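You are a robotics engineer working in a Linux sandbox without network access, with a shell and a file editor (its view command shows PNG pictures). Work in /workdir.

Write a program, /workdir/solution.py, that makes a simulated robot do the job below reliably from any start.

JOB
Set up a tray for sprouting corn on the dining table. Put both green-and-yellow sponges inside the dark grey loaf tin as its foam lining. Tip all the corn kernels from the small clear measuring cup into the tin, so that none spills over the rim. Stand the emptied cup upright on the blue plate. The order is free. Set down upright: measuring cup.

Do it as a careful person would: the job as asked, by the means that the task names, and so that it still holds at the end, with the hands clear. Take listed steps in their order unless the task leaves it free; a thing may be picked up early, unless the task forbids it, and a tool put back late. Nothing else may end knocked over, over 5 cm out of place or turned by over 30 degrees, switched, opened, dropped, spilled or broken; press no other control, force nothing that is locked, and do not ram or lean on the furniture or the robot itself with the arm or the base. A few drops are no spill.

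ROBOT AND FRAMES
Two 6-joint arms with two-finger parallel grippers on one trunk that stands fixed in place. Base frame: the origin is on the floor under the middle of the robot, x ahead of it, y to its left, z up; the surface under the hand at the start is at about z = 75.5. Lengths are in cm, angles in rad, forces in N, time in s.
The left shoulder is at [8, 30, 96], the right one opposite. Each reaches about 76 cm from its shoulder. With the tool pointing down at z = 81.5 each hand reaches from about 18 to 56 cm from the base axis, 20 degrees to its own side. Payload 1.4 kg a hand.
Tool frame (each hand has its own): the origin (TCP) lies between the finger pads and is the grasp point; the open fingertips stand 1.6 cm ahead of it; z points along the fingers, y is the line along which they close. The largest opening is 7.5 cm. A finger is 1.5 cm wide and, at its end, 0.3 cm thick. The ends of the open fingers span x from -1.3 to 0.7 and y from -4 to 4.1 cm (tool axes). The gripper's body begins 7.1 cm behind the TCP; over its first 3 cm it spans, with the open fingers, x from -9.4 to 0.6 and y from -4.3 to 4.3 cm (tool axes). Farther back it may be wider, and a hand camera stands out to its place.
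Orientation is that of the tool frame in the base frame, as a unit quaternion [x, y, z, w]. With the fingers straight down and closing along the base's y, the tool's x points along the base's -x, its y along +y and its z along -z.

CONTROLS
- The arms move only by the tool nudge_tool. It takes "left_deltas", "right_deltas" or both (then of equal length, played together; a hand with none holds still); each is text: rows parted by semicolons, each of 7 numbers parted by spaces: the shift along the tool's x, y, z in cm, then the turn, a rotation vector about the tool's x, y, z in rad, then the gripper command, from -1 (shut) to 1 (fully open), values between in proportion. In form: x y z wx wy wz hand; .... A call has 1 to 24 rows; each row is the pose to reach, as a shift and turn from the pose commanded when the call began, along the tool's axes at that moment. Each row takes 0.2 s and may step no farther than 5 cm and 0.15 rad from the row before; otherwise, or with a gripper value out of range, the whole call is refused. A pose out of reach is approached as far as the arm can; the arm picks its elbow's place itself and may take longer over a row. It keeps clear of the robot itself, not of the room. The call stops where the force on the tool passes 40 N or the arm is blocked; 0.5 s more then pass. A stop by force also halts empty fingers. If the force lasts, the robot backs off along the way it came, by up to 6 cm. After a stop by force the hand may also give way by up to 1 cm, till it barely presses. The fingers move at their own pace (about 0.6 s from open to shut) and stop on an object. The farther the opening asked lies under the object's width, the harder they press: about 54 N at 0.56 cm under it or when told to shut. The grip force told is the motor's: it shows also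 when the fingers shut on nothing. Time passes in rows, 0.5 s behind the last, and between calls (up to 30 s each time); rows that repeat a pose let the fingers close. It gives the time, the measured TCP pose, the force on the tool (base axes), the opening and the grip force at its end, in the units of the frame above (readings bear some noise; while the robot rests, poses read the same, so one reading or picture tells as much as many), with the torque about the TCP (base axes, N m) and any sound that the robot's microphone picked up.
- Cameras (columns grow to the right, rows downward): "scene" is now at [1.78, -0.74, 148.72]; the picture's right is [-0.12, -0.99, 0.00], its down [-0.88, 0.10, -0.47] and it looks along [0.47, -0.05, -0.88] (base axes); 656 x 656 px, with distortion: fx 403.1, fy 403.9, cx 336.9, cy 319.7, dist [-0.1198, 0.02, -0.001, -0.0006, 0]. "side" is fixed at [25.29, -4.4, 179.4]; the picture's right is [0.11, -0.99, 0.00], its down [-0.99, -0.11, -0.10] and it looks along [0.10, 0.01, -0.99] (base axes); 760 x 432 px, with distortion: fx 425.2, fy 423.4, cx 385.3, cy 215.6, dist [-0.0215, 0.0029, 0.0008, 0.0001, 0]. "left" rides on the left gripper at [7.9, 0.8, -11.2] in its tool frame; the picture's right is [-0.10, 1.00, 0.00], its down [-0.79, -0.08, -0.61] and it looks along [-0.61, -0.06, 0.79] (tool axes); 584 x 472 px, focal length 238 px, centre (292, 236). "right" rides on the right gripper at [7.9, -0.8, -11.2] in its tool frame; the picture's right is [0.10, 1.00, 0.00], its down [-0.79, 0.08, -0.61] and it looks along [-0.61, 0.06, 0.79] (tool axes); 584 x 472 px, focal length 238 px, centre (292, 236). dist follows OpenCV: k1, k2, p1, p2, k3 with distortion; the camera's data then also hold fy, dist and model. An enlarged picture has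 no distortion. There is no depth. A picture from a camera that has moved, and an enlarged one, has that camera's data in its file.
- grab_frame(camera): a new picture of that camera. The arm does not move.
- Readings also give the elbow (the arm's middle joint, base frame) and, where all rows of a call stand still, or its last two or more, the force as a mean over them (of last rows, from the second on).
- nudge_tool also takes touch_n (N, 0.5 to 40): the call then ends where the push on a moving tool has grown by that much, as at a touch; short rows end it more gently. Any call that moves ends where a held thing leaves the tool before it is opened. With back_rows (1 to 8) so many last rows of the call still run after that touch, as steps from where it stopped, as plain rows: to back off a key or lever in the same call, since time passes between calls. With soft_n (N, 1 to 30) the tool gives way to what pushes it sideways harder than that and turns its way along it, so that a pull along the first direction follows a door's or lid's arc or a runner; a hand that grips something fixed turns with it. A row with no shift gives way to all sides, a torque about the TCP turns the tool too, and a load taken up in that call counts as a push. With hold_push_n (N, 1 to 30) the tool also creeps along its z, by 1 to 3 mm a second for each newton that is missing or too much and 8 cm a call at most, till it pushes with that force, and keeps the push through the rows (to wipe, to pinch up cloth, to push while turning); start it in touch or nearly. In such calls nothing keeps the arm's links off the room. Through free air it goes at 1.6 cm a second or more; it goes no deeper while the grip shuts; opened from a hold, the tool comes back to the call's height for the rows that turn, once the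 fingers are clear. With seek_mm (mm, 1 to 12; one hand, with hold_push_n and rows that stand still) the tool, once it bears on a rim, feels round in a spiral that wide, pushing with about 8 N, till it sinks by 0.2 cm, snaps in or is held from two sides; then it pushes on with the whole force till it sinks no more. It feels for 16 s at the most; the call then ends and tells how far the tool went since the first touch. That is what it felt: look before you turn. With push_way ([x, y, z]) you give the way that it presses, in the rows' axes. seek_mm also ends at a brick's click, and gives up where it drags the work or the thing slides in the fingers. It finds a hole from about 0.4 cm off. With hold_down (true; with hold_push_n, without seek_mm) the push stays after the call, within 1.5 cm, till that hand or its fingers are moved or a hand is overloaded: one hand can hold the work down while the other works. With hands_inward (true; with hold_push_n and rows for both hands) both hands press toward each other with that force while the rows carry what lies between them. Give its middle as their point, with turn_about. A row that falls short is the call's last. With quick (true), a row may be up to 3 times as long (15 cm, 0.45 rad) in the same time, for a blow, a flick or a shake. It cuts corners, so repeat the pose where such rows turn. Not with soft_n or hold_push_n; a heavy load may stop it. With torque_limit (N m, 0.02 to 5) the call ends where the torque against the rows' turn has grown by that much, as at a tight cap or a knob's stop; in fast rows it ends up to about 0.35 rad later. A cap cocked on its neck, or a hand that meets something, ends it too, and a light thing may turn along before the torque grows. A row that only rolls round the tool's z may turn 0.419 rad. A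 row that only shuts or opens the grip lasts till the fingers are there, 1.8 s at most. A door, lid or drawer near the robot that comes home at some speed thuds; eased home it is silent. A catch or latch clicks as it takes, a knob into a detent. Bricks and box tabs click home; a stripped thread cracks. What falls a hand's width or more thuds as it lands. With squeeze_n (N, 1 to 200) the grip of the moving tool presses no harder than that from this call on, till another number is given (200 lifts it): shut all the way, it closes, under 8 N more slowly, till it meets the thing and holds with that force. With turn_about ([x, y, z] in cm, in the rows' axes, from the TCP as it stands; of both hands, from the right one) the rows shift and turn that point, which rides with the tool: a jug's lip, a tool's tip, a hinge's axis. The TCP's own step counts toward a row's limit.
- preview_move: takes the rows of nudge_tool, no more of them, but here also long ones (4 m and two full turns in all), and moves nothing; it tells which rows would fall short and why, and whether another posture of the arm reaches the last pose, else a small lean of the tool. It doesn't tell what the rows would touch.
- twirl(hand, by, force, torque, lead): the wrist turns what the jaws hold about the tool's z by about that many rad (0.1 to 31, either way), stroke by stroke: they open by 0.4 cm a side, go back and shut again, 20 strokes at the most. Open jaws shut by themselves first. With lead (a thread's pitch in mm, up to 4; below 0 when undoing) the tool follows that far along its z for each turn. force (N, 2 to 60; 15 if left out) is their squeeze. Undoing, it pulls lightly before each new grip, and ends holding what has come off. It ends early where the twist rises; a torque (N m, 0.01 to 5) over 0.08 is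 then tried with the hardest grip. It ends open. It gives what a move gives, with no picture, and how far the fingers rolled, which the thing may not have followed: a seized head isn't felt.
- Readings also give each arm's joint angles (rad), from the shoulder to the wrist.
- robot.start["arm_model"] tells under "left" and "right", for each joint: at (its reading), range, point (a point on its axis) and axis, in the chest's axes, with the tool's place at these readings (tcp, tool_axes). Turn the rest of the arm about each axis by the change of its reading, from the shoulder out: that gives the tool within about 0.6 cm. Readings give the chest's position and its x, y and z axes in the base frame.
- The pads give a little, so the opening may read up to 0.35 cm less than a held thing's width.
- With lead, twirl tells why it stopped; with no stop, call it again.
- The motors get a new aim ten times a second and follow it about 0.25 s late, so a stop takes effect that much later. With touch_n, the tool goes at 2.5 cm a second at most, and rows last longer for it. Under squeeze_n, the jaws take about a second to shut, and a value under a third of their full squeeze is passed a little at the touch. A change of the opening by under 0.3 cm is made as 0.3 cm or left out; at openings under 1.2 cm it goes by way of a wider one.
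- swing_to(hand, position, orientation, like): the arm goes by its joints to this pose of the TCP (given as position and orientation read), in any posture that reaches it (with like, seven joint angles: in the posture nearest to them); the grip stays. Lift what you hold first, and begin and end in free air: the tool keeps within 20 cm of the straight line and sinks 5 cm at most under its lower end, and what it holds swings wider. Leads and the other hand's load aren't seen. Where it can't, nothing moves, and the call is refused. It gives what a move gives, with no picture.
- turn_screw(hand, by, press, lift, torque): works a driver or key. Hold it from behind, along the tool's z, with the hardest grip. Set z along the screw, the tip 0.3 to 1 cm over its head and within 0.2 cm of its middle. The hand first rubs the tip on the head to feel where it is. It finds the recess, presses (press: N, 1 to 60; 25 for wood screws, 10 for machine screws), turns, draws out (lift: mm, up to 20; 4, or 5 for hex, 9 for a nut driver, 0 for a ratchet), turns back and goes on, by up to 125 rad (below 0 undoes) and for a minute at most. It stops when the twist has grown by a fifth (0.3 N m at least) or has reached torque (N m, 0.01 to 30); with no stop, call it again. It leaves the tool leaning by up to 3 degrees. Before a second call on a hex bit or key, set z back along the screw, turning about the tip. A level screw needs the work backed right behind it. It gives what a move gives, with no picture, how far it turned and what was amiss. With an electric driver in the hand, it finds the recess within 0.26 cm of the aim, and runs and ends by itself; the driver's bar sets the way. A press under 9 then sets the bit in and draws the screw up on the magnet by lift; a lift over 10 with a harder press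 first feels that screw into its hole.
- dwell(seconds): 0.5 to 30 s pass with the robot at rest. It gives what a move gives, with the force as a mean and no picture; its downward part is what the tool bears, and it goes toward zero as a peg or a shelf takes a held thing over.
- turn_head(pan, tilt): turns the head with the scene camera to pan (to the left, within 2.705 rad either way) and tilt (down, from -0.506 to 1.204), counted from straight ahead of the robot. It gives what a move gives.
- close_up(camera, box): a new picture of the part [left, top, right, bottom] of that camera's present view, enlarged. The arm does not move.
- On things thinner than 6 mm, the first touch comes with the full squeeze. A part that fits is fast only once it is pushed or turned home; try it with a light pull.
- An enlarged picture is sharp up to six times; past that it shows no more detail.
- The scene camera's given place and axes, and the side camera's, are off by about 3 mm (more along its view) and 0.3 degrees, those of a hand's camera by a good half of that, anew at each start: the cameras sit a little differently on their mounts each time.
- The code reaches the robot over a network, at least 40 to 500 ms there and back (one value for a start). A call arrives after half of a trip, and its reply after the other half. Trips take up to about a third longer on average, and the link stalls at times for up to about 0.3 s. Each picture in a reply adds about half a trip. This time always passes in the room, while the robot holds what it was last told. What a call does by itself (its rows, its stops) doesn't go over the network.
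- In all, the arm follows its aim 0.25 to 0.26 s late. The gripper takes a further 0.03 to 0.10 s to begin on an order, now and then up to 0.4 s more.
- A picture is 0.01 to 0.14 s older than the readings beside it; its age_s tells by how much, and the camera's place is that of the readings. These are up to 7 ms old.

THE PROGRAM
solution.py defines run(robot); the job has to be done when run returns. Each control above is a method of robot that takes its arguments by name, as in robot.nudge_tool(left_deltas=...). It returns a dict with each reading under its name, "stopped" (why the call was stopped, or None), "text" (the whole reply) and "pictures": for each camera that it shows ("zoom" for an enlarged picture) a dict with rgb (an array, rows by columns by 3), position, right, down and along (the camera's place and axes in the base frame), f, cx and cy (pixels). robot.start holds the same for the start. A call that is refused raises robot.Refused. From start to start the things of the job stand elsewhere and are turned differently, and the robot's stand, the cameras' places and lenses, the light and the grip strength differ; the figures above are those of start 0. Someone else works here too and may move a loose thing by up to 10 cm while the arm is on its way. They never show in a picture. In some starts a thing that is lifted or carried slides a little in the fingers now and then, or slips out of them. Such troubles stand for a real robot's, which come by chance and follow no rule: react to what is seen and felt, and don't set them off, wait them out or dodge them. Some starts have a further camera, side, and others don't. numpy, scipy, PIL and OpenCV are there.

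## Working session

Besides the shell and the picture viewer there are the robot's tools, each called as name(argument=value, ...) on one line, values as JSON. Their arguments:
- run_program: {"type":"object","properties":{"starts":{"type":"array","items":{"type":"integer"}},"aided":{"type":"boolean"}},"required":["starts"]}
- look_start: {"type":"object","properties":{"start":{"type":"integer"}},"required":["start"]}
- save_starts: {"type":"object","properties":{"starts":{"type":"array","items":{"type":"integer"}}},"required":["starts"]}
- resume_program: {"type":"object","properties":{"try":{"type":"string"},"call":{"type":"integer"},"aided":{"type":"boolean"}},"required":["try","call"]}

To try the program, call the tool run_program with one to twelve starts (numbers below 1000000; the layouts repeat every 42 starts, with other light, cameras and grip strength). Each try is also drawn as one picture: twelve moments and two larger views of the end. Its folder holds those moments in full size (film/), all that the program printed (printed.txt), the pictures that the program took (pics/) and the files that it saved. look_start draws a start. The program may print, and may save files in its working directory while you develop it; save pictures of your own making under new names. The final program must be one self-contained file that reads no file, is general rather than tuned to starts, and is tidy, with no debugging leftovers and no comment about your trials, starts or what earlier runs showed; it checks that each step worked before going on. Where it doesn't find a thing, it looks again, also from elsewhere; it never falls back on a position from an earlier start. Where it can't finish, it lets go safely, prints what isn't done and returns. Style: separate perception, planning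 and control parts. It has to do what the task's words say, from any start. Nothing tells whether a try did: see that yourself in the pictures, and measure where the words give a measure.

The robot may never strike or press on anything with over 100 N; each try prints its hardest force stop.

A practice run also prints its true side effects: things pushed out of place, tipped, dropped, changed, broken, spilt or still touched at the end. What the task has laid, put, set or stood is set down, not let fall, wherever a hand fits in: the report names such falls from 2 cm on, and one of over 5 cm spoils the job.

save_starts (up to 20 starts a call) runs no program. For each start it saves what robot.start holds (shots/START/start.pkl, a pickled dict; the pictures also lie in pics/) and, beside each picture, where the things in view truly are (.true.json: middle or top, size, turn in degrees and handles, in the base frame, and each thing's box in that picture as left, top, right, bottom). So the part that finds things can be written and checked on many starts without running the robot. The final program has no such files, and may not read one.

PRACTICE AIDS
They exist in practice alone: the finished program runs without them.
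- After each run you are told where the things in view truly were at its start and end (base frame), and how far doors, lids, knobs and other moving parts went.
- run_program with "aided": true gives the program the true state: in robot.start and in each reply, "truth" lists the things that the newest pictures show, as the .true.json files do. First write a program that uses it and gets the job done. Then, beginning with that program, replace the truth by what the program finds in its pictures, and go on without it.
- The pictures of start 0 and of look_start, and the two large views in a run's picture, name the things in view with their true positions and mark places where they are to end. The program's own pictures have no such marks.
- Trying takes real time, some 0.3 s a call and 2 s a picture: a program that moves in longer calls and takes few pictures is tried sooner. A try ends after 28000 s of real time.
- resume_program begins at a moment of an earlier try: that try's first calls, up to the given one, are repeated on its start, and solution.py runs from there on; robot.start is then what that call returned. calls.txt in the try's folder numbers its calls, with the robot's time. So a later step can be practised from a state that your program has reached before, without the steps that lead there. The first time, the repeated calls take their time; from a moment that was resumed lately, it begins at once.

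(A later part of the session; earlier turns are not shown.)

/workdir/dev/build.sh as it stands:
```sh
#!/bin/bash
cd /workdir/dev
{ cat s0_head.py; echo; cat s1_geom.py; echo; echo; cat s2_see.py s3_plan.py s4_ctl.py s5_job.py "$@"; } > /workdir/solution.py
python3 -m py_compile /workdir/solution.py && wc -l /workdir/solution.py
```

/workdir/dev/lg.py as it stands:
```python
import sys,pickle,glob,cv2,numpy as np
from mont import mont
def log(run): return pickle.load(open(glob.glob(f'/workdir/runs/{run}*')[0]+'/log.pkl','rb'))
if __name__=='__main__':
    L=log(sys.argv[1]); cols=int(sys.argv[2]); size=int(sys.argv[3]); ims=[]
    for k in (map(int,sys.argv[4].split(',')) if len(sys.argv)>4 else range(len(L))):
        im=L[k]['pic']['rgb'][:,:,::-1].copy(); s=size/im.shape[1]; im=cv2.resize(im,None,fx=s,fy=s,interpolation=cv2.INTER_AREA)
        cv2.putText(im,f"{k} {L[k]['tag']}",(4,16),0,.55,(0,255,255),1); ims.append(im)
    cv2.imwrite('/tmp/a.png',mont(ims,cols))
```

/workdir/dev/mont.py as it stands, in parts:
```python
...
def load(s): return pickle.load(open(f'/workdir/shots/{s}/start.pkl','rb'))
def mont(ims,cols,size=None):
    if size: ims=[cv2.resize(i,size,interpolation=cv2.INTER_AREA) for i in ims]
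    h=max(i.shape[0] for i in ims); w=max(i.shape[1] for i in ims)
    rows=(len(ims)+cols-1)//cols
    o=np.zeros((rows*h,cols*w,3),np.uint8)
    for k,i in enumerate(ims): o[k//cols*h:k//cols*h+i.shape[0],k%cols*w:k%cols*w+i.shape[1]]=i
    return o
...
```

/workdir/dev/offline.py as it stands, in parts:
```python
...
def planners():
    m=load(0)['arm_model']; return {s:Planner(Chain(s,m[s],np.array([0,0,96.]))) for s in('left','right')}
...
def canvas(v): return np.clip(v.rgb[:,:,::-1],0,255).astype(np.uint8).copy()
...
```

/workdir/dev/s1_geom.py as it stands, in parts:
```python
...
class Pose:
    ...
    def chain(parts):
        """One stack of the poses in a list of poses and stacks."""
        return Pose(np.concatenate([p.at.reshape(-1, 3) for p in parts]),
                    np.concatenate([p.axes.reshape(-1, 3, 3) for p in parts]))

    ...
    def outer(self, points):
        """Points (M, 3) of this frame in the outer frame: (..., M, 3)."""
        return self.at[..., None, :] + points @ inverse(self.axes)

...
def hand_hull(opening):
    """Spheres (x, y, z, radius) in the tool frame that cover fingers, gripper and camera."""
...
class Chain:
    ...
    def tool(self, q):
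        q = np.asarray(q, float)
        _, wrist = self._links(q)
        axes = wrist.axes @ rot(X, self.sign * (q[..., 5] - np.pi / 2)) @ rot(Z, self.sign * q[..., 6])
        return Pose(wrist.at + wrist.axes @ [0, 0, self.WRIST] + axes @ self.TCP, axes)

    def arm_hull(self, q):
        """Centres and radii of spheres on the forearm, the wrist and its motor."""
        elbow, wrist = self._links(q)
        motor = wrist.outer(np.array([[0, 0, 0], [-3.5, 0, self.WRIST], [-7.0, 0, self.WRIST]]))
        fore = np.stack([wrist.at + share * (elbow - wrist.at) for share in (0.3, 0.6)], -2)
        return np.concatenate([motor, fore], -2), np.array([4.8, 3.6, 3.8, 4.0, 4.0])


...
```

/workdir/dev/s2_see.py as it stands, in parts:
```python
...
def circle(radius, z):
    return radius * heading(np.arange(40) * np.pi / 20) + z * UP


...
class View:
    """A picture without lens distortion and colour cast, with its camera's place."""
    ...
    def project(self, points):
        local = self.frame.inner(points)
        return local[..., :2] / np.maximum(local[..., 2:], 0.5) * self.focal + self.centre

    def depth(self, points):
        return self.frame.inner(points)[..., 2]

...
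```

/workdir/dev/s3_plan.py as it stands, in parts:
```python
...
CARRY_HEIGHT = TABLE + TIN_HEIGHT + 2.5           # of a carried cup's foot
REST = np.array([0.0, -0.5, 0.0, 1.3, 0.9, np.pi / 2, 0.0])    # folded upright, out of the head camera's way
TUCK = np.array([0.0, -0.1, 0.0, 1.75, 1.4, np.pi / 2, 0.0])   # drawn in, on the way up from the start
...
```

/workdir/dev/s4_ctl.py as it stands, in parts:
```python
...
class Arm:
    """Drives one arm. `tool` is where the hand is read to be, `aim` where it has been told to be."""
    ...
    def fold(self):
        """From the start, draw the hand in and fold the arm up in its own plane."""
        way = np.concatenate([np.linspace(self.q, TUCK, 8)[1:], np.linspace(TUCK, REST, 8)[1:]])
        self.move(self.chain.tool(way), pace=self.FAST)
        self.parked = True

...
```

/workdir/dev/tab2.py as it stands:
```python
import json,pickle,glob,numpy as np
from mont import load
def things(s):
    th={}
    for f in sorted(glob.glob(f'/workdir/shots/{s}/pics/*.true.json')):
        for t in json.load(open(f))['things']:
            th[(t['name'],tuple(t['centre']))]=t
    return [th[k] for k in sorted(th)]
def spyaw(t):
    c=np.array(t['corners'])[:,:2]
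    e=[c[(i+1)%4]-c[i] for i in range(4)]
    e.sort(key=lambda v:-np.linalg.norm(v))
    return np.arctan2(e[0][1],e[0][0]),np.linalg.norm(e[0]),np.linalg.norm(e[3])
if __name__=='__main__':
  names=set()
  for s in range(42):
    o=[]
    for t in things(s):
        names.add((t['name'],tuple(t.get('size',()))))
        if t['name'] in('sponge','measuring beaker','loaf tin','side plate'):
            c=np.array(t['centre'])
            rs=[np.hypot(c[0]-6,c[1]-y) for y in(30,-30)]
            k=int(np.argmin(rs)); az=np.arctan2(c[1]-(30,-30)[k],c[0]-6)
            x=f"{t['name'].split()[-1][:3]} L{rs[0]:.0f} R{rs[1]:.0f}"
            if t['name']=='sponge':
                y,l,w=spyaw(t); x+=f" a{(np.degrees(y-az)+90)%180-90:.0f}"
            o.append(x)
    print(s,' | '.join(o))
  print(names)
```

```bash
cd /workdir; ls shots/0 shots/0/pics; cat shots/0/pics/*scene.true.json | python3 -c "
import json,sys
d=json.load(sys.stdin)
for t in (d if isinstance(d,list) else d.get('things',d)): print(t)
"
```

```text
shots/0:
pics
start.pkl

shots/0/pics:
000_left.json
000_left.png
000_left.true.json
000_right.json
000_right.png
000_right.true.json
000_scene.json
000_scene.png
000_scene.true.json
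000_side.json
000_side.png
000_side.true.json
{'name': 'sponge', 'centre': [41.9, 4.7, 77.1], 'corners': [[44.7, 0.1, 75.8], [45.2, 9.0, 75.8], [39.2, 9.4, 78.4], [38.7, 0.4, 78.4]], 'top_z': 78.7, 'box': [261, 294, 310, 332]}
{'name': 'loaf tin', 'centre': [57.3, -4.9, 79.0], 'size': [25.0, 13.0, 7.0], 'yaw': -135.0, 'tilt': 0, 'foot_top_z': [75.5, 82.5], 'box': [264, 191, 389, 289]}
{'name': 'sponge', 'centre': [73.5, 9.7, 77.1], 'corners': [[73.7, 4.3, 75.8], [78.4, 11.9, 75.8], [73.3, 15.1, 75.8], [68.6, 7.5, 77.2]], 'top_z': 78.7, 'box': [234, 182, 282, 219]}
{'name': 'measuring beaker', 'centre': [49.4, -22.0, 79.3], 'size': [5.2, 4.9, 7.5], 'yaw': 39.0, 'tilt': 0, 'foot_top_z': [75.5, 83.0], 'box': [397, 242, 426, 282]}
{'name': 'side plate', 'centre': [29.1, -14.3, 76.6], 'size': [19.0, 19.0, 2.2], 'yaw': 34.0, 'tilt': 0, 'foot_top_z': [75.5, 77.7], 'box': [340, 317, 440, 411]}
{'name': 'salt shaker', 'centre': [59.3, -32.0, 81.5], 'size': [3.4, 3.4, 6.5], 'yaw': -135.0, 'tilt': 0, 'foot_top_z': [78.3, 84.8], 'box': [442, 203, 454, 211]}
{'name': 'pepper shaker', 'centre': [62.9, -35.6, 81.5], 'size': [3.4, 3.4, 6.5], 'yaw': -135.0, 'tilt': 0, 'foot_top_z': [78.3, 84.8], 'box': [449, 190, 467, 206]}
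{'name': 'serving turntable', 'centre': [68.6, -26.2, 77.7], 'moves': 'turns', 'axis': [0.0, 0.0, 1.0], 'pivot': [68.6, -26.2, 77.1], 'now': -0.0, 'shut_open': [0.0, 360.0], 'box': [354, 162, 460, 245]}
```

```bash
cd /workdir/dev; python3 - <<'E'
from lg import log
for r in ('007_start1','007_start2'):
    for k,e in enumerate(log(r)): print(r,k,e['tag'],e['cam'],e['pic']['rgb'].shape)
E
cat mont.py
```

```text
007_start1 0 survey scene (656, 656, 3)
007_start1 1 sponge right (472, 584, 3)
007_start1 2 sponge right (472, 584, 3)
007_start1 3 sponge right (472, 584, 3)
007_start1 4 tin+sponge right (472, 584, 3)
007_start1 5 survey scene (656, 656, 3)
007_start1 6 sponge left (472, 584, 3)
007_start1 7 survey scene (656, 656, 3)
007_start1 8 sponge left (472, 584, 3)
007_start1 9 sponge left (472, 584, 3)
007_start1 10 survey scene (656, 656, 3)
007_start1 11 sponge left (472, 584, 3)
007_start1 12 sponge left (472, 584, 3)
007_start1 13 survey scene (656, 656, 3)
007_start1 14 sponge left (472, 584, 3)
007_start1 15 survey scene (656, 656, 3)
007_start1 16 sponge left (472, 584, 3)
007_start1 17 survey scene (656, 656, 3)
007_start1 18 sponge left (472, 584, 3)
007_start1 19 cup right (472, 584, 3)
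007_start1 20 cup right (472, 584, 3)
007_start1 21 cup right (472, 584, 3)
007_start1 22 held cup right (472, 584, 3)
007_start1 23 tin right (472, 584, 3)
007_start1 24 held cup right (472, 584, 3)
007_start1 25 held cup right (472, 584, 3)
007_start1 26 held cup right (472, 584, 3)
007_start1 27 held cup right (472, 584, 3)
007_start1 28 held cup right (472, 584, 3)
007_start1 29 held cup right (472, 584, 3)
007_start1 30 held cup right (472, 584, 3)
007_start1 31 held cup right (472, 584, 3)
007_start1 32 survey scene (656, 656, 3)
007_start2 0 survey scene (656, 656, 3)
007_start2 1 sponge left (472, 584, 3)
007_start2 2 sponge left (472, 584, 3)
007_start2 3 sponge left (472, 584, 3)
007_start2 4 tin+sponge left (472, 584, 3)
007_start2 5 survey scene (656, 656, 3)
007_start2 6 sponge left (472, 584, 3)
007_start2 7 sponge left (472, 584, 3)
007_start2 8 sponge left (472, 584, 3)
007_start2 9 sponge left (472, 584, 3)
007_start2 10 tin+sponge left (472, 584, 3)
007_start2 11 survey scene (656, 656, 3)
007_start2 12 cup left (472, 584, 3)
007_start2 13 cup left (472, 584, 3)
007_start2 14 cup left (472, 584, 3)
007_start2 15 held cup left (472, 584, 3)
007_start2 16 tin left (472, 584, 3)
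007_start2 17 held cup left (472, 584, 3)
007_start2 18 held cup left (472, 584, 3)
007_start2 19 held cup left (472, 584, 3)
007_start2 20 held cup left (472, 584, 3)
007_start2 21 held cup left (472, 584, 3)
007_start2 22 held cup left (472, 584, 3)
007_start2 23 held cup left (472, 584, 3)
007_start2 24 held cup left (472, 584, 3)
007_start2 25 survey scene (656, 656, 3)
import pickle,sys,numpy as np,cv2
def load(s): return pickle.load(open(f'/workdir/shots/{s}/start.pkl','rb'))
def mont(ims,cols,size=None):
    if size: ims=[cv2.resize(i,size,interpolation=cv2.INTER_AREA) for i in ims]
    h=max(i.shape[0] for i in ims); w=max(i.shape[1] for i in ims)
    rows=(len(ims)+cols-1)//cols
    o=np.zeros((rows*h,cols*w,3),np.uint8)
    for k,i in enumerate(ims): o[k//cols*h:k//cols*h+i.shape[0],k%cols*w:k%cols*w+i.shape[1]]=i
    return o
if __name__=='__main__':
    cam=sys.argv[1]; ss=[int(a) for a in sys.argv[3:]]
    ims=[]
    for s in ss:
        d=load(s)['pictures']
        if cam not in d: continue
        im=d[cam]['rgb'][:,:,::-1].copy()
        if cam=='scene': im=im[:460]
        cv2.putText(im,str(s),(5,25),0,0.9,(0,255,255),2); ims.append(im)
    cv2.imwrite(sys.argv[2],mont(ims,3))
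```

```bash
cd /workdir/dev; python3 - <<'E'
from lg import log
from mont import mont
import cv2
a=log('007_start1'); b=log('007_start2')
ims=[e['pic']['rgb'][:,:,::-1] for e in (a[0],a[32],b[0],b[25])]
cv2.imwrite('/tmp/a.png',mont(ims,2))
E
```

```text
(no output)
```

View /tmp/a.png

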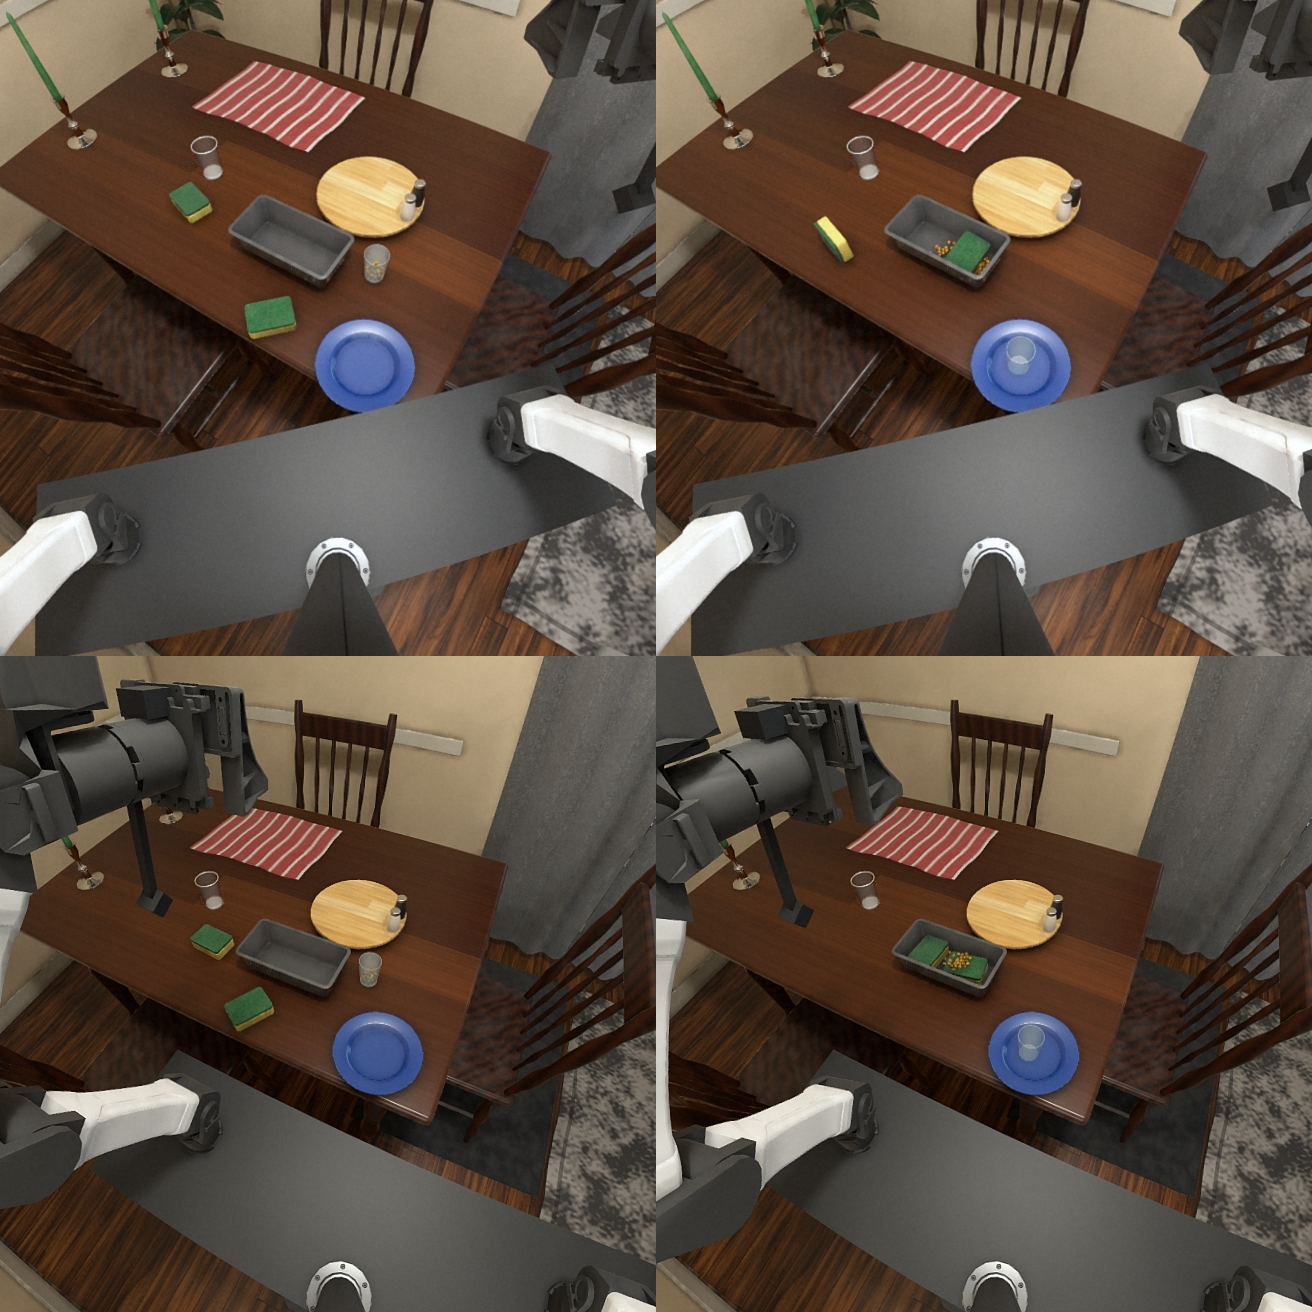

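```bash
cd /workdir/dev; cat > t18.py <<'E'
from offline import *
pl=planners()
ims=[]
for s in (0,1,2,4,5,24):
    d=load(s); v=View(d['pictures']['scene']); im=canvas(v)
    print(s,d['head pan, tilt'],d['arm_model']['left']['range'][0])
    for q0,col in ((0,(0,0,255)),(-.6,(0,255,255))):
      for side,p in pl.items():
        q=REST.copy(); q[0]=q0; t=p.chain.tool(q); h=hand_hull(7.5)
        links,r=p.chain.arm_hull(q)
        C=np.r_[t.outer(h[:,:3]),links]; R=np.r_[h[:,3],r]
        if s==0: print(side,q0,t.at,C.min(0),C.max(0))
        for c,rr in zip(C,R):
            if v.depth(c)>3: u=v.project(c); cv2.circle(im,(int(u[0]),int(u[1])),int(rr*v.focal[0]/v.depth(c)),col,1)
    ims.append(im[:500])
cv2.imwrite('/tmp/a.png',mont(ims,3,(520,396)))
E
python3 t18.py
```

```text
0 [-0.115, 1.084] [-2.58309, 3.01942]
left 0 [ 32.    30.   133.08] [  0.7   23.84 126.49] [ 33.55  36.16 146.53]
right 0 [ 32.   -30.   133.08] [  0.7  -36.16 126.49] [ 33.55 -23.84 146.53]
left -0.6 [ 27.46  44.68 133.08] [  1.63  27.01 126.49] [ 30.94  48.78 146.53]
right -0.6 [ 27.46 -44.68 133.08] [  1.63 -48.78 126.49] [ 30.94 -27.01 146.53]
1 [-0.241, 1.089] [-2.58309, 3.01942]
2 [0.436, 0.942] [-2.58309, 3.01942]
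4 [0.682, 1.089] [-2.58309, 3.01942]
5 [-0.487, 0.993] [-2.58309, 3.01942]
24 [-0.319, 0.983] [-2.58309, 3.01942]
```

View /tmp/a.png

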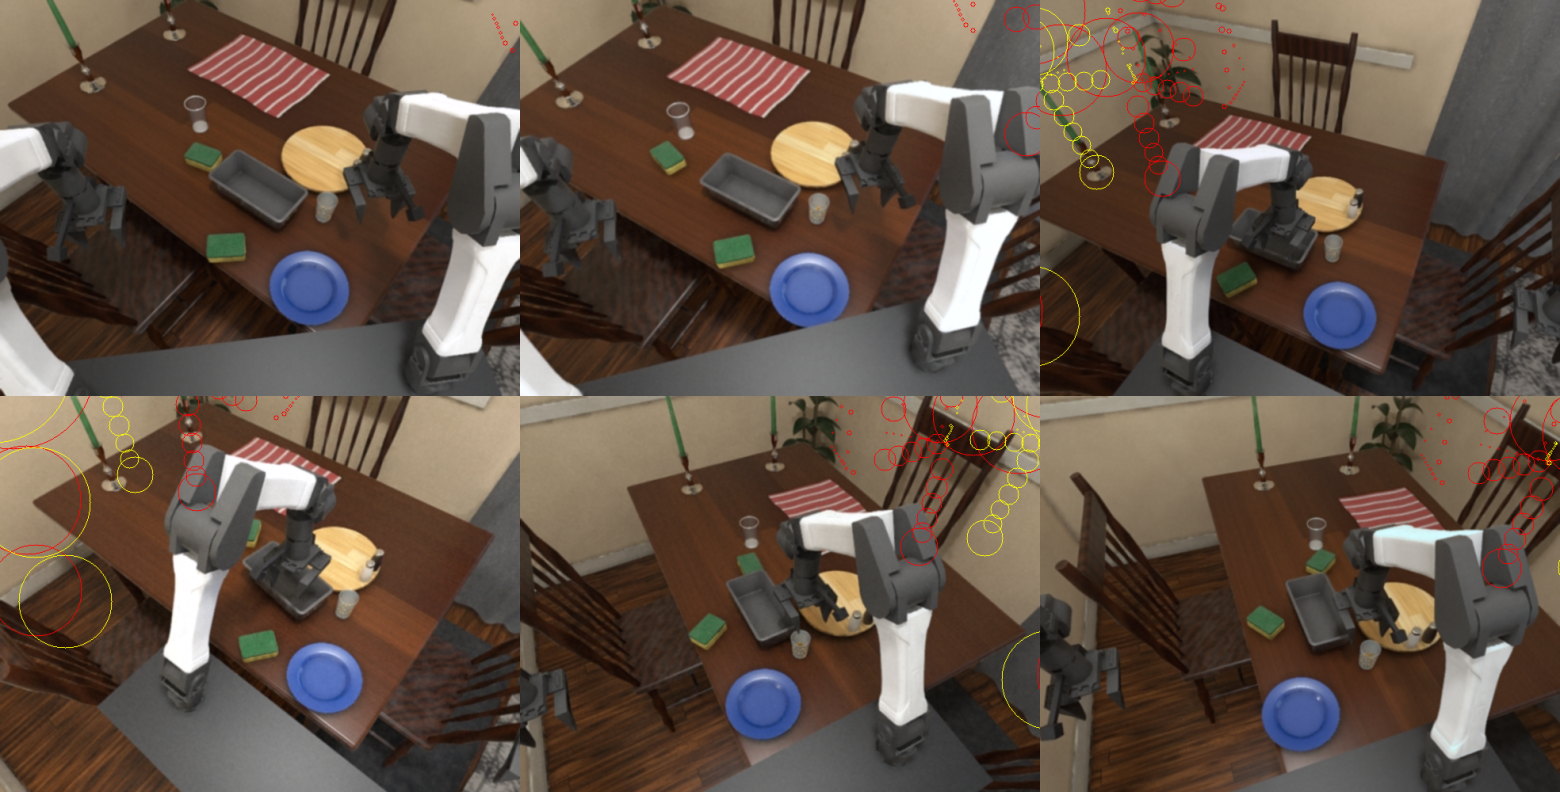

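```bash
cd /workdir/dev; sed -i 's/^REST = np.array(\[0.0, -0.5/REST = np.array([-0.6, -0.5/' s3_plan.py
cat > d_collect.py <<'E'


import pickle
def run(robot):
    arms = [Arm(robot, s) for s in ('left', 'right')]
    for a in arms: a.fold()
    r = robot.grab_frame(camera='scene'); th = r['truth'] if isinstance(r['truth'], list) else r['truth']['things']
    out = dict(scene=r['pictures']['scene'], truth=th, q=[a.q for a in arms], zoom={})
    print(r['text'])
    for t in th:
        if t['name'] in ('measuring beaker', 'juice glass'):
            b = t['box']; u, v = (b[0]+b[2])//2, (b[1]+b[3])//2
            out['zoom'][t['name']] = robot.close_up(camera='scene', box=[u-70, v-70, u+70, v+70])['pictures']['zoom']
    for a in arms: out[a.side] = (robot.grab_frame(camera=a.side)['pictures'][a.side], a.tool.at, a.tool.axes)
    pickle.dump(out, open('survey.pkl', 'wb'))
E
./build.sh d_collect.py
```

```text
1150 /workdir/solution.py
```

run_program(starts=[0,1,2,3,4,5,6,7,8,9,10,11], aided=true)

```text
start 0: the program crashed; ended at 9 s after 3 calls; force stops 0; side effects: none; picture: runs/008_start0/film.png
truly, at the start (base frame, cm): sponge middle [41.9, 4.7, 77.1]; loaf tin middle [57.3, -4.9, 79.0], turned -135.0 degrees; sponge middle [73.5, 9.7, 77.1]; measuring beaker middle [49.4, -22.0, 79.3], turned 39.0 degrees; side plate middle [29.1, -14.3, 76.6], turned 34.0 degrees; salt shaker middle [59.3, -32.0, 81.5], turned -135.0 degrees; pepper shaker middle [62.9, -35.6, 81.5], turned -135.0 degrees; serving turntable middle [68.6, -26.2, 77.7], turned to -0.0 degrees (shut 0.0, open 360.0)
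truly, at the end (base frame, cm): sponge middle [41.9, 4.7, 77.1]; loaf tin middle [57.3, -4.9, 79.0], turned -135.0 degrees; sponge middle [73.5, 9.7, 77.1]; measuring beaker middle [49.4, -22.0, 79.3], turned 39.0 degrees; side plate middle [29.1, -14.3, 76.6], turned 34.0 degrees
truly, parts that move: serving turntable turns from 0 (shut) to 360 (open) degrees: -0 at the start, -0 to -0 on the way, -0 at the end
taken
Traceback (most recent call last):
  File "solution.py", line 1147, in run
    b = t['box']; u, v = (b[0]+b[2])//2, (b[1]+b[3])//2
        ~^^^^^^^
KeyError: 'box'

start 1: the program crashed; ended at 9 s after 3 calls; force stops 0; side effects: none; picture: runs/008_start1/film.png
truly, at the start (base frame, cm): sponge middle [41.5, 2.6, 77.1]; loaf tin middle [57.3, -4.9, 79.0], turned -135.0 degrees; sponge middle [77.6, 16.6, 77.1]; measuring beaker middle [47.2, -20.9, 79.3], turned 93.0 degrees; side plate middle [27.4, -13.2, 76.6], turned 45.0 degrees; salt shaker middle [59.3, -32.0, 81.5], turned -135.0 degrees; pepper shaker middle [62.9, -35.6, 81.5], turned -135.0 degrees; serving turntable middle [68.6, -26.2, 77.7], turned to -0.0 degrees (shut 0.0, open 360.0)
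truly, at the end (base frame, cm): sponge middle [41.5, 2.6, 77.1]; loaf tin middle [57.3, -4.9, 79.0], turned -135.0 degrees; sponge middle [77.6, 16.6, 77.1]; measuring beaker middle [47.2, -20.9, 79.3], turned 93.0 degrees; side plate middle [27.4, -13.2, 76.6], turned 45.0 degrees
truly, parts that move: serving turntable turns from 0 (shut) to 360 (open) degrees: -0 at the start, -0 to -0 on the way, -0 at the end
taken
Traceback (most recent call last):
  File "solution.py", line 1147, in run
    b = t['box']; u, v = (b[0]+b[2])//2, (b[1]+b[3])//2
        ~^^^^^^^
KeyError: 'box'

start 2: the program crashed; ended at 9 s after 3 calls; force stops 0; side effects: none; picture: runs/008_start2/film.png
truly, at the start (base frame, cm): sponge middle [33.6, 40.2, 77.1]; loaf tin middle [49.0, 37.0, 79.0], turned -90.0 degrees; sponge middle [46.6, 60.2, 77.1]; measuring beaker middle [53.4, 19.3, 79.3], turned -19.0 degrees; side plate middle [36.3, 10.2, 76.6], turned -16.0 degrees; salt shaker middle [69.5, 19.3, 81.5], turned -90.0 degrees; serving turntable middle [72.0, 30.0, 77.7], turned to -0.0 degrees (shut 0.0, open 360.0); pepper shaker middle [74.7, 19.3, 81.5], turned -90.0 degrees
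truly, at the end (base frame, cm): sponge middle [33.6, 40.2, 77.1]; loaf tin middle [49.0, 37.0, 79.0], turned -90.0 degrees; sponge middle [46.6, 60.2, 77.1]; measuring beaker middle [53.4, 19.3, 79.3], turned -19.0 degrees; side plate middle [36.3, 10.2, 76.6], turned -16.0 degrees
truly, parts that move: serving turntable turns from 0 (shut) to 360 (open) degrees: -0 at the start, -0 to -0 on the way, -0 at the end
taken
Traceback (most recent call last):
  File "solution.py", line 1147, in run
    b = t['box']; u, v = (b[0]+b[2])//2, (b[1]+b[3])//2
        ~^^^^^^^
KeyError: 'box'

start 3: the program crashed; ended at 9 s after 3 calls; force stops 0; side effects: none; picture: runs/008_start3/film.png
truly, at the start (base frame, cm): sponge middle [43.9, -4.3, 77.1]; loaf tin middle [62.9, -10.0, 79.0], turned -139.0 degrees; sponge middle [75.3, 6.6, 77.1]; measuring beaker middle [52.1, -26.0, 79.3], turned 178.0 degrees; side plate middle [33.9, -18.4, 76.6], turned -135.0 degrees; salt shaker middle [62.8, -35.5, 81.5], turned -135.0 degrees; pepper shaker middle [66.5, -39.1, 81.5], turned -135.0 degrees; serving turntable middle [72.1, -29.7, 77.7], turned to -0.0 degrees (shut 0.0, open 360.0)
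truly, at the end (base frame, cm): sponge middle [43.9, -4.3, 77.1]; loaf tin middle [62.9, -10.0, 79.0], turned -139.0 degrees; sponge middle [75.3, 6.6, 77.1]; measuring beaker middle [52.1, -26.0, 79.3], turned 178.0 degrees; side plate middle [33.9, -18.4, 76.6], turned -135.0 degrees
truly, parts that move: serving turntable turns from 0 (shut) to 360 (open) degrees: -0 at the start, -0 to -0 on the way, -0 at the end
taken
Traceback (most recent call last):
  File "solution.py", line 1147, in run
    b = t['box']; u, v = (b[0]+b[2])//2, (b[1]+b[3])//2
        ~^^^^^^^
KeyError: 'box'

start 4: the program crashed; ended at 8 s after 3 calls; force stops 0; side effects: none; picture: runs/008_start4/film.png
truly, at the start (base frame, cm): sponge middle [28.0, 29.3, 77.1]; loaf tin middle [48.1, 35.7, 79.0], turned -99.0 degrees; sponge middle [58.2, 58.8, 77.1]; measuring beaker middle [52.2, 18.1, 79.3], turned 92.0 degrees; side plate middle [32.0, 11.0, 76.6], turned -90.0 degrees; salt shaker middle [64.5, 19.3, 81.5], turned -90.0 degrees; serving turntable middle [67.0, 30.0, 77.7], turned to -0.0 degrees (shut 0.0, open 360.0); pepper shaker middle [69.7, 19.3, 81.5], turned -90.0 degrees; juice glass middle [55.0, 70.0, 80.0], turned -90.0 degrees
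truly, at the end (base frame, cm): sponge middle [28.0, 29.3, 77.1]; loaf tin middle [48.1, 35.7, 79.0], turned -99.0 degrees; sponge middle [58.2, 58.8, 77.1]; measuring beaker middle [52.2, 18.1, 79.3], turned 92.0 degrees; side plate middle [32.0, 11.0, 76.6], turned -90.0 degrees
truly, parts that move: serving turntable turns from 0 (shut) to 360 (open) degrees: -0 at the start, -0 to -0 on the way, -0 at the end
taken
Traceback (most recent call last):
  File "solution.py", line 1147, in run
    b = t['box']; u, v = (b[0]+b[2])//2, (b[1]+b[3])//2
        ~^^^^^^^
KeyError: 'box'

start 5: the program crashed; ended at 8 s after 3 calls; force stops 0; side effects: none; picture: runs/008_start5/film.png
truly, at the start (base frame, cm): sponge middle [58.4, -7.2, 77.1]; loaf tin middle [57.0, -24.0, 79.0], turned -180.0 degrees; sponge middle [77.5, -29.1, 77.1]; measuring beaker middle [40.4, -27.7, 79.3], turned 94.0 degrees; side plate middle [31.0, -12.0, 76.6], turned -180.0 degrees; salt shaker middle [39.3, -44.5, 81.5], turned 180.0 degrees; pepper shaker middle [39.3, -49.7, 81.5], turned 180.0 degrees; serving turntable middle [50.0, -47.0, 77.7], turned to -0.0 degrees (shut 0.0, open 360.0)
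truly, at the end (base frame, cm): sponge middle [58.4, -7.2, 77.1]; loaf tin middle [57.0, -24.0, 79.0], turned -180.0 degrees; sponge middle [77.5, -29.1, 77.1]; measuring beaker middle [40.4, -27.7, 79.3], turned 94.0 degrees; side plate middle [31.0, -12.0, 76.6], turned -180.0 degrees
truly, parts that move: serving turntable turns from 0 (shut) to 360 (open) degrees: -0 at the start, -0 to -0 on the way, -0 at the end
taken
Traceback (most recent call last):
  File "solution.py", line 1147, in run
    b = t['box']; u, v = (b[0]+b[2])//2, (b[1]+b[3])//2
        ~^^^^^^^
KeyError: 'box'

start 6: the program crashed; ended at 9 s after 3 calls; force stops 0; side effects: none; picture: runs/008_start6/film.png
truly, at the start (base frame, cm): sponge middle [42.8, 8.0, 77.1]; loaf tin middle [57.3, 2.1, 79.0], turned -135.0 degrees; sponge middle [75.8, 22.2, 77.1]; measuring beaker middle [52.2, -16.5, 79.3], turned -59.0 degrees; side plate middle [29.0, -6.6, 76.6], turned 53.0 degrees; salt shaker middle [59.3, -24.9, 81.5], turned -135.0 degrees; pepper shaker middle [62.9, -28.5, 81.5], turned -135.0 degrees; serving turntable middle [68.6, -19.1, 77.7], turned to -0.0 degrees (shut 0.0, open 360.0)
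truly, at the end (base frame, cm): sponge middle [42.8, 8.0, 77.1]; loaf tin middle [57.3, 2.1, 79.0], turned -135.0 degrees; sponge middle [75.8, 22.2, 77.1]; measuring beaker middle [52.2, -16.5, 79.3], turned -59.0 degrees; side plate middle [29.0, -6.6, 76.6], turned 53.0 degrees
truly, parts that move: serving turntable turns from 0 (shut) to 360 (open) degrees: -0 at the start, -0 to -0 on the way, -0 at the end
taken
Traceback (most recent call last):
  File "solution.py", line 1147, in run
    b = t['box']; u, v = (b[0]+b[2])//2, (b[1]+b[3])//2
        ~^^^^^^^
KeyError: 'box'

start 7: the program crashed; ended at 9 s after 3 calls; force stops 0; side effects: none; picture: runs/008_start7/film.png
truly, at the start (base frame, cm): sponge middle [28.4, 29.1, 77.1]; loaf tin middle [44.0, 37.0, 79.0], turned -90.0 degrees; sponge middle [53.0, 58.4, 77.1]; measuring beaker middle [53.6, 17.8, 79.3], turned -24.0 degrees; side plate middle [32.0, 11.0, 76.6], turned -90.0 degrees; salt shaker middle [64.5, 19.3, 81.5], turned -90.0 degrees; serving turntable middle [67.0, 30.0, 77.7], turned to -0.0 degrees (shut 0.0, open 360.0); pepper shaker middle [69.7, 19.3, 81.5], turned -90.0 degrees; juice glass middle [55.0, 70.0, 80.0], turned -90.0 degrees
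truly, at the end (base frame, cm): sponge middle [28.4, 29.1, 77.1]; loaf tin middle [44.0, 37.0, 79.0], turned -90.0 degrees; sponge middle [53.0, 58.4, 77.1]; measuring beaker middle [53.6, 17.8, 79.3], turned -24.0 degrees; side plate middle [32.0, 11.0, 76.6], turned -90.0 degrees
truly, parts that move: serving turntable turns from 0 (shut) to 360 (open) degrees: -0 at the start, -0 to -0 on the way, -0 at the end
taken
Traceback (most recent call last):
  File "solution.py", line 1147, in run
    b = t['box']; u, v = (b[0]+b[2])//2, (b[1]+b[3])//2
        ~^^^^^^^
KeyError: 'box'

start 8: the program crashed; ended at 8 s after 3 calls; force stops 0; side effects: none; picture: runs/008_start8/film.png
truly, at the start (base frame, cm): sponge middle [44.3, 0.7, 77.1]; loaf tin middle [57.3, -4.9, 79.0], turned -135.0 degrees; sponge middle [72.6, 12.1, 77.1]; measuring beaker middle [51.3, -25.2, 79.3], turned -172.0 degrees; side plate middle [29.4, -15.4, 76.6], turned -152.0 degrees; salt shaker middle [59.3, -32.0, 81.5], turned -135.0 degrees; pepper shaker middle [62.9, -35.6, 81.5], turned -135.0 degrees; serving turntable middle [68.6, -26.2, 77.7], turned to -0.0 degrees (shut 0.0, open 360.0)
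truly, at the end (base frame, cm): sponge middle [44.3, 0.7, 77.1]; loaf tin middle [57.3, -4.9, 79.0], turned -135.0 degrees; sponge middle [72.6, 12.1, 77.1]; measuring beaker middle [51.3, -25.2, 79.3], turned -172.0 degrees; side plate middle [29.4, -15.4, 76.6], turned -152.0 degrees
truly, parts that move: serving turntable turns from 0 (shut) to 360 (open) degrees: -0 at the start, -0 to -0 on the way, -0 at the end
taken
Traceback (most recent call last):
  File "solution.py", line 1147, in run
    b = t['box']; u, v = (b[0]+b[2])//2, (b[1]+b[3])//2
        ~^^^^^^^
KeyError: 'box'

start 9: the program crashed; ended at 9 s after 3 calls; force stops 0; side effects: none; picture: runs/008_start9/film.png
truly, at the start (base frame, cm): sponge middle [31.4, 32.7, 77.1]; loaf tin middle [49.0, 37.0, 79.0], turned -90.0 degrees; sponge middle [60.6, 59.5, 77.1]; measuring beaker middle [53.4, 19.4, 79.3], turned 12.0 degrees; side plate middle [36.3, 10.0, 76.6], turned 69.0 degrees; salt shaker middle [69.5, 19.3, 81.5], turned -90.0 degrees; serving turntable middle [72.0, 30.0, 77.7], turned to -0.0 degrees (shut 0.0, open 360.0); pepper shaker middle [74.7, 19.3, 81.5], turned -90.0 degrees
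truly, at the end (base frame, cm): sponge middle [31.4, 32.7, 77.1]; loaf tin middle [49.0, 37.0, 79.0], turned -90.0 degrees; sponge middle [60.6, 59.5, 77.1]; measuring beaker middle [53.4, 19.4, 79.3], turned 12.0 degrees; side plate middle [36.3, 10.0, 76.6], turned 69.0 degrees
truly, parts that move: serving turntable turns from 0 (shut) to 360 (open) degrees: -0 at the start, -0 to -0 on the way, -0 at the end
taken
Traceback (most recent call last):
  File "solution.py", line 1147, in run
    b = t['box']; u, v = (b[0]+b[2])//2, (b[1]+b[3])//2
        ~^^^^^^^
KeyError: 'box'

start 10: the program crashed; ended at 8 s after 3 calls; force stops 0; side effects: none; picture: runs/008_start10/film.png
truly, at the start (base frame, cm): sponge middle [48.7, 6.2, 77.1]; loaf tin middle [57.3, -4.9, 79.0], turned -135.0 degrees; sponge middle [73.1, 9.9, 77.1]; measuring beaker middle [46.0, -20.9, 79.3], turned -157.0 degrees; side plate middle [30.4, -14.8, 76.6], turned -135.0 degrees; salt shaker middle [59.3, -32.0, 81.5], turned -135.0 degrees; pepper shaker middle [62.9, -35.6, 81.5], turned -135.0 degrees; serving turntable middle [68.6, -26.2, 77.7], turned to -0.0 degrees (shut 0.0, open 360.0)
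truly, at the end (base frame, cm): sponge middle [48.7, 6.2, 77.1]; loaf tin middle [57.3, -4.9, 79.0], turned -135.0 degrees; sponge middle [73.1, 9.9, 77.1]; measuring beaker middle [46.0, -20.9, 79.3], turned -157.0 degrees; side plate middle [30.4, -14.8, 76.6], turned -135.0 degrees
truly, parts that move: serving turntable turns from 0 (shut) to 360 (open) degrees: -0 at the start, -0 to -0 on the way, -0 at the end
taken
Traceback (most recent call last):
  File "solution.py", line 1147, in run
    b = t['box']; u, v = (b[0]+b[2])//2, (b[1]+b[3])//2
        ~^^^^^^^
KeyError: 'box'

start 11: the program crashed; ended at 9 s after 3 calls; force stops 0; side effects: none; picture: runs/008_start11/film.png
truly, at the start (base frame, cm): sponge middle [26.5, 44.6, 77.1]; loaf tin middle [44.0, 42.0, 79.0], turned -90.0 degrees; sponge middle [47.6, 62.4, 77.1]; measuring beaker middle [50.9, 23.2, 79.3], turned 131.0 degrees; side plate middle [30.1, 15.3, 76.6], turned 176.0 degrees; salt shaker middle [64.5, 24.3, 81.5], turned -90.0 degrees; serving turntable middle [67.0, 35.0, 77.7], turned to -0.0 degrees (shut 0.0, open 360.0); pepper shaker middle [69.7, 24.3, 81.5], turned -90.0 degrees
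truly, at the end (base frame, cm): sponge middle [26.5, 44.6, 77.1]; loaf tin middle [44.0, 42.0, 79.0], turned -90.0 degrees; sponge middle [47.6, 62.4, 77.1]; measuring beaker middle [50.9, 23.2, 79.3], turned 131.0 degrees; side plate middle [30.1, 15.3, 76.6], turned 176.0 degrees
truly, parts that move: serving turntable turns from 0 (shut) to 360 (open) degrees: -0 at the start, -0 to -0 on the way, -0 at the end
taken
Traceback (most recent call last):
  File "solution.py", line 1147, in run
    b = t['box']; u, v = (b[0]+b[2])//2, (b[1]+b[3])//2
        ~^^^^^^^
KeyError: 'box'
```

```bash
ls /workdir/runs
```

```text
004_start0
005_start0
006_start1
006_start2
007_start1
007_start2
008_start0
008_start1
008_start10
008_start11
008_start2
008_start3
008_start4
008_start5
008_start6
008_start7
008_start8
008_start9
```

```bash
cd /workdir/dev; rm -rf ../runs/008_*; cat > d_collect.py <<'E'


import pickle
def run(robot):
    arms = [Arm(robot, s) for s in ('left', 'right')]
    for a in arms: a.fold()
    r = robot.grab_frame(camera='scene'); th = r['truth'] if isinstance(r['truth'], list) else r['truth']['things']
    out = dict(scene=r['pictures']['scene'], truth=th, q=[a.q for a in arms])
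    v = View(out['scene'])
    px = v.project(np.array([t['centre'] for t in th if t['name'] in ('sponge', 'measuring beaker', 'side plate', 'loaf tin')], float))
    c = (px.min(0)+px.max(0))/2; h = 165
    c = np.clip(c, h, 656-h).astype(int)
    out['zoom'] = robot.close_up(camera='scene', box=[int(c[0]-h), int(c[1]-h), int(c[0]+h), int(c[1]+h)])['pictures']['zoom']
    pickle.dump(out, open('survey.pkl', 'wb'))
E
./build.sh d_collect.py
```

```text
1149 /workdir/solution.py
```

run_program(starts=[2], aided=true)

```text
start 2: the program ran to its end; ended at 9 s after 4 calls; force stops 0; side effects: none; picture: runs/009_start2/film.png
truly, at the start (base frame, cm): sponge middle [33.6, 40.2, 77.1]; loaf tin middle [49.0, 37.0, 79.0], turned -90.0 degrees; sponge middle [46.6, 60.2, 77.1]; measuring beaker middle [53.4, 19.3, 79.3], turned -19.0 degrees; side plate middle [36.3, 10.2, 76.6], turned -16.0 degrees; salt shaker middle [69.5, 19.3, 81.5], turned -90.0 degrees; serving turntable middle [72.0, 30.0, 77.7], turned to -0.0 degrees (shut 0.0, open 360.0); pepper shaker middle [74.7, 19.3, 81.5], turned -90.0 degrees
truly, at the end (base frame, cm): sponge middle [33.6, 40.2, 77.1]; loaf tin middle [49.0, 37.0, 79.0], turned -90.0 degrees; sponge middle [46.6, 60.2, 77.1]; measuring beaker middle [53.4, 19.3, 79.3], turned -19.0 degrees; side plate middle [36.3, 10.2, 76.6], turned -16.0 degrees
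truly, parts that move: serving turntable turns from 0 (shut) to 360 (open) degrees: -0 at the start, -0 to -0 on the way, -0 at the end
```

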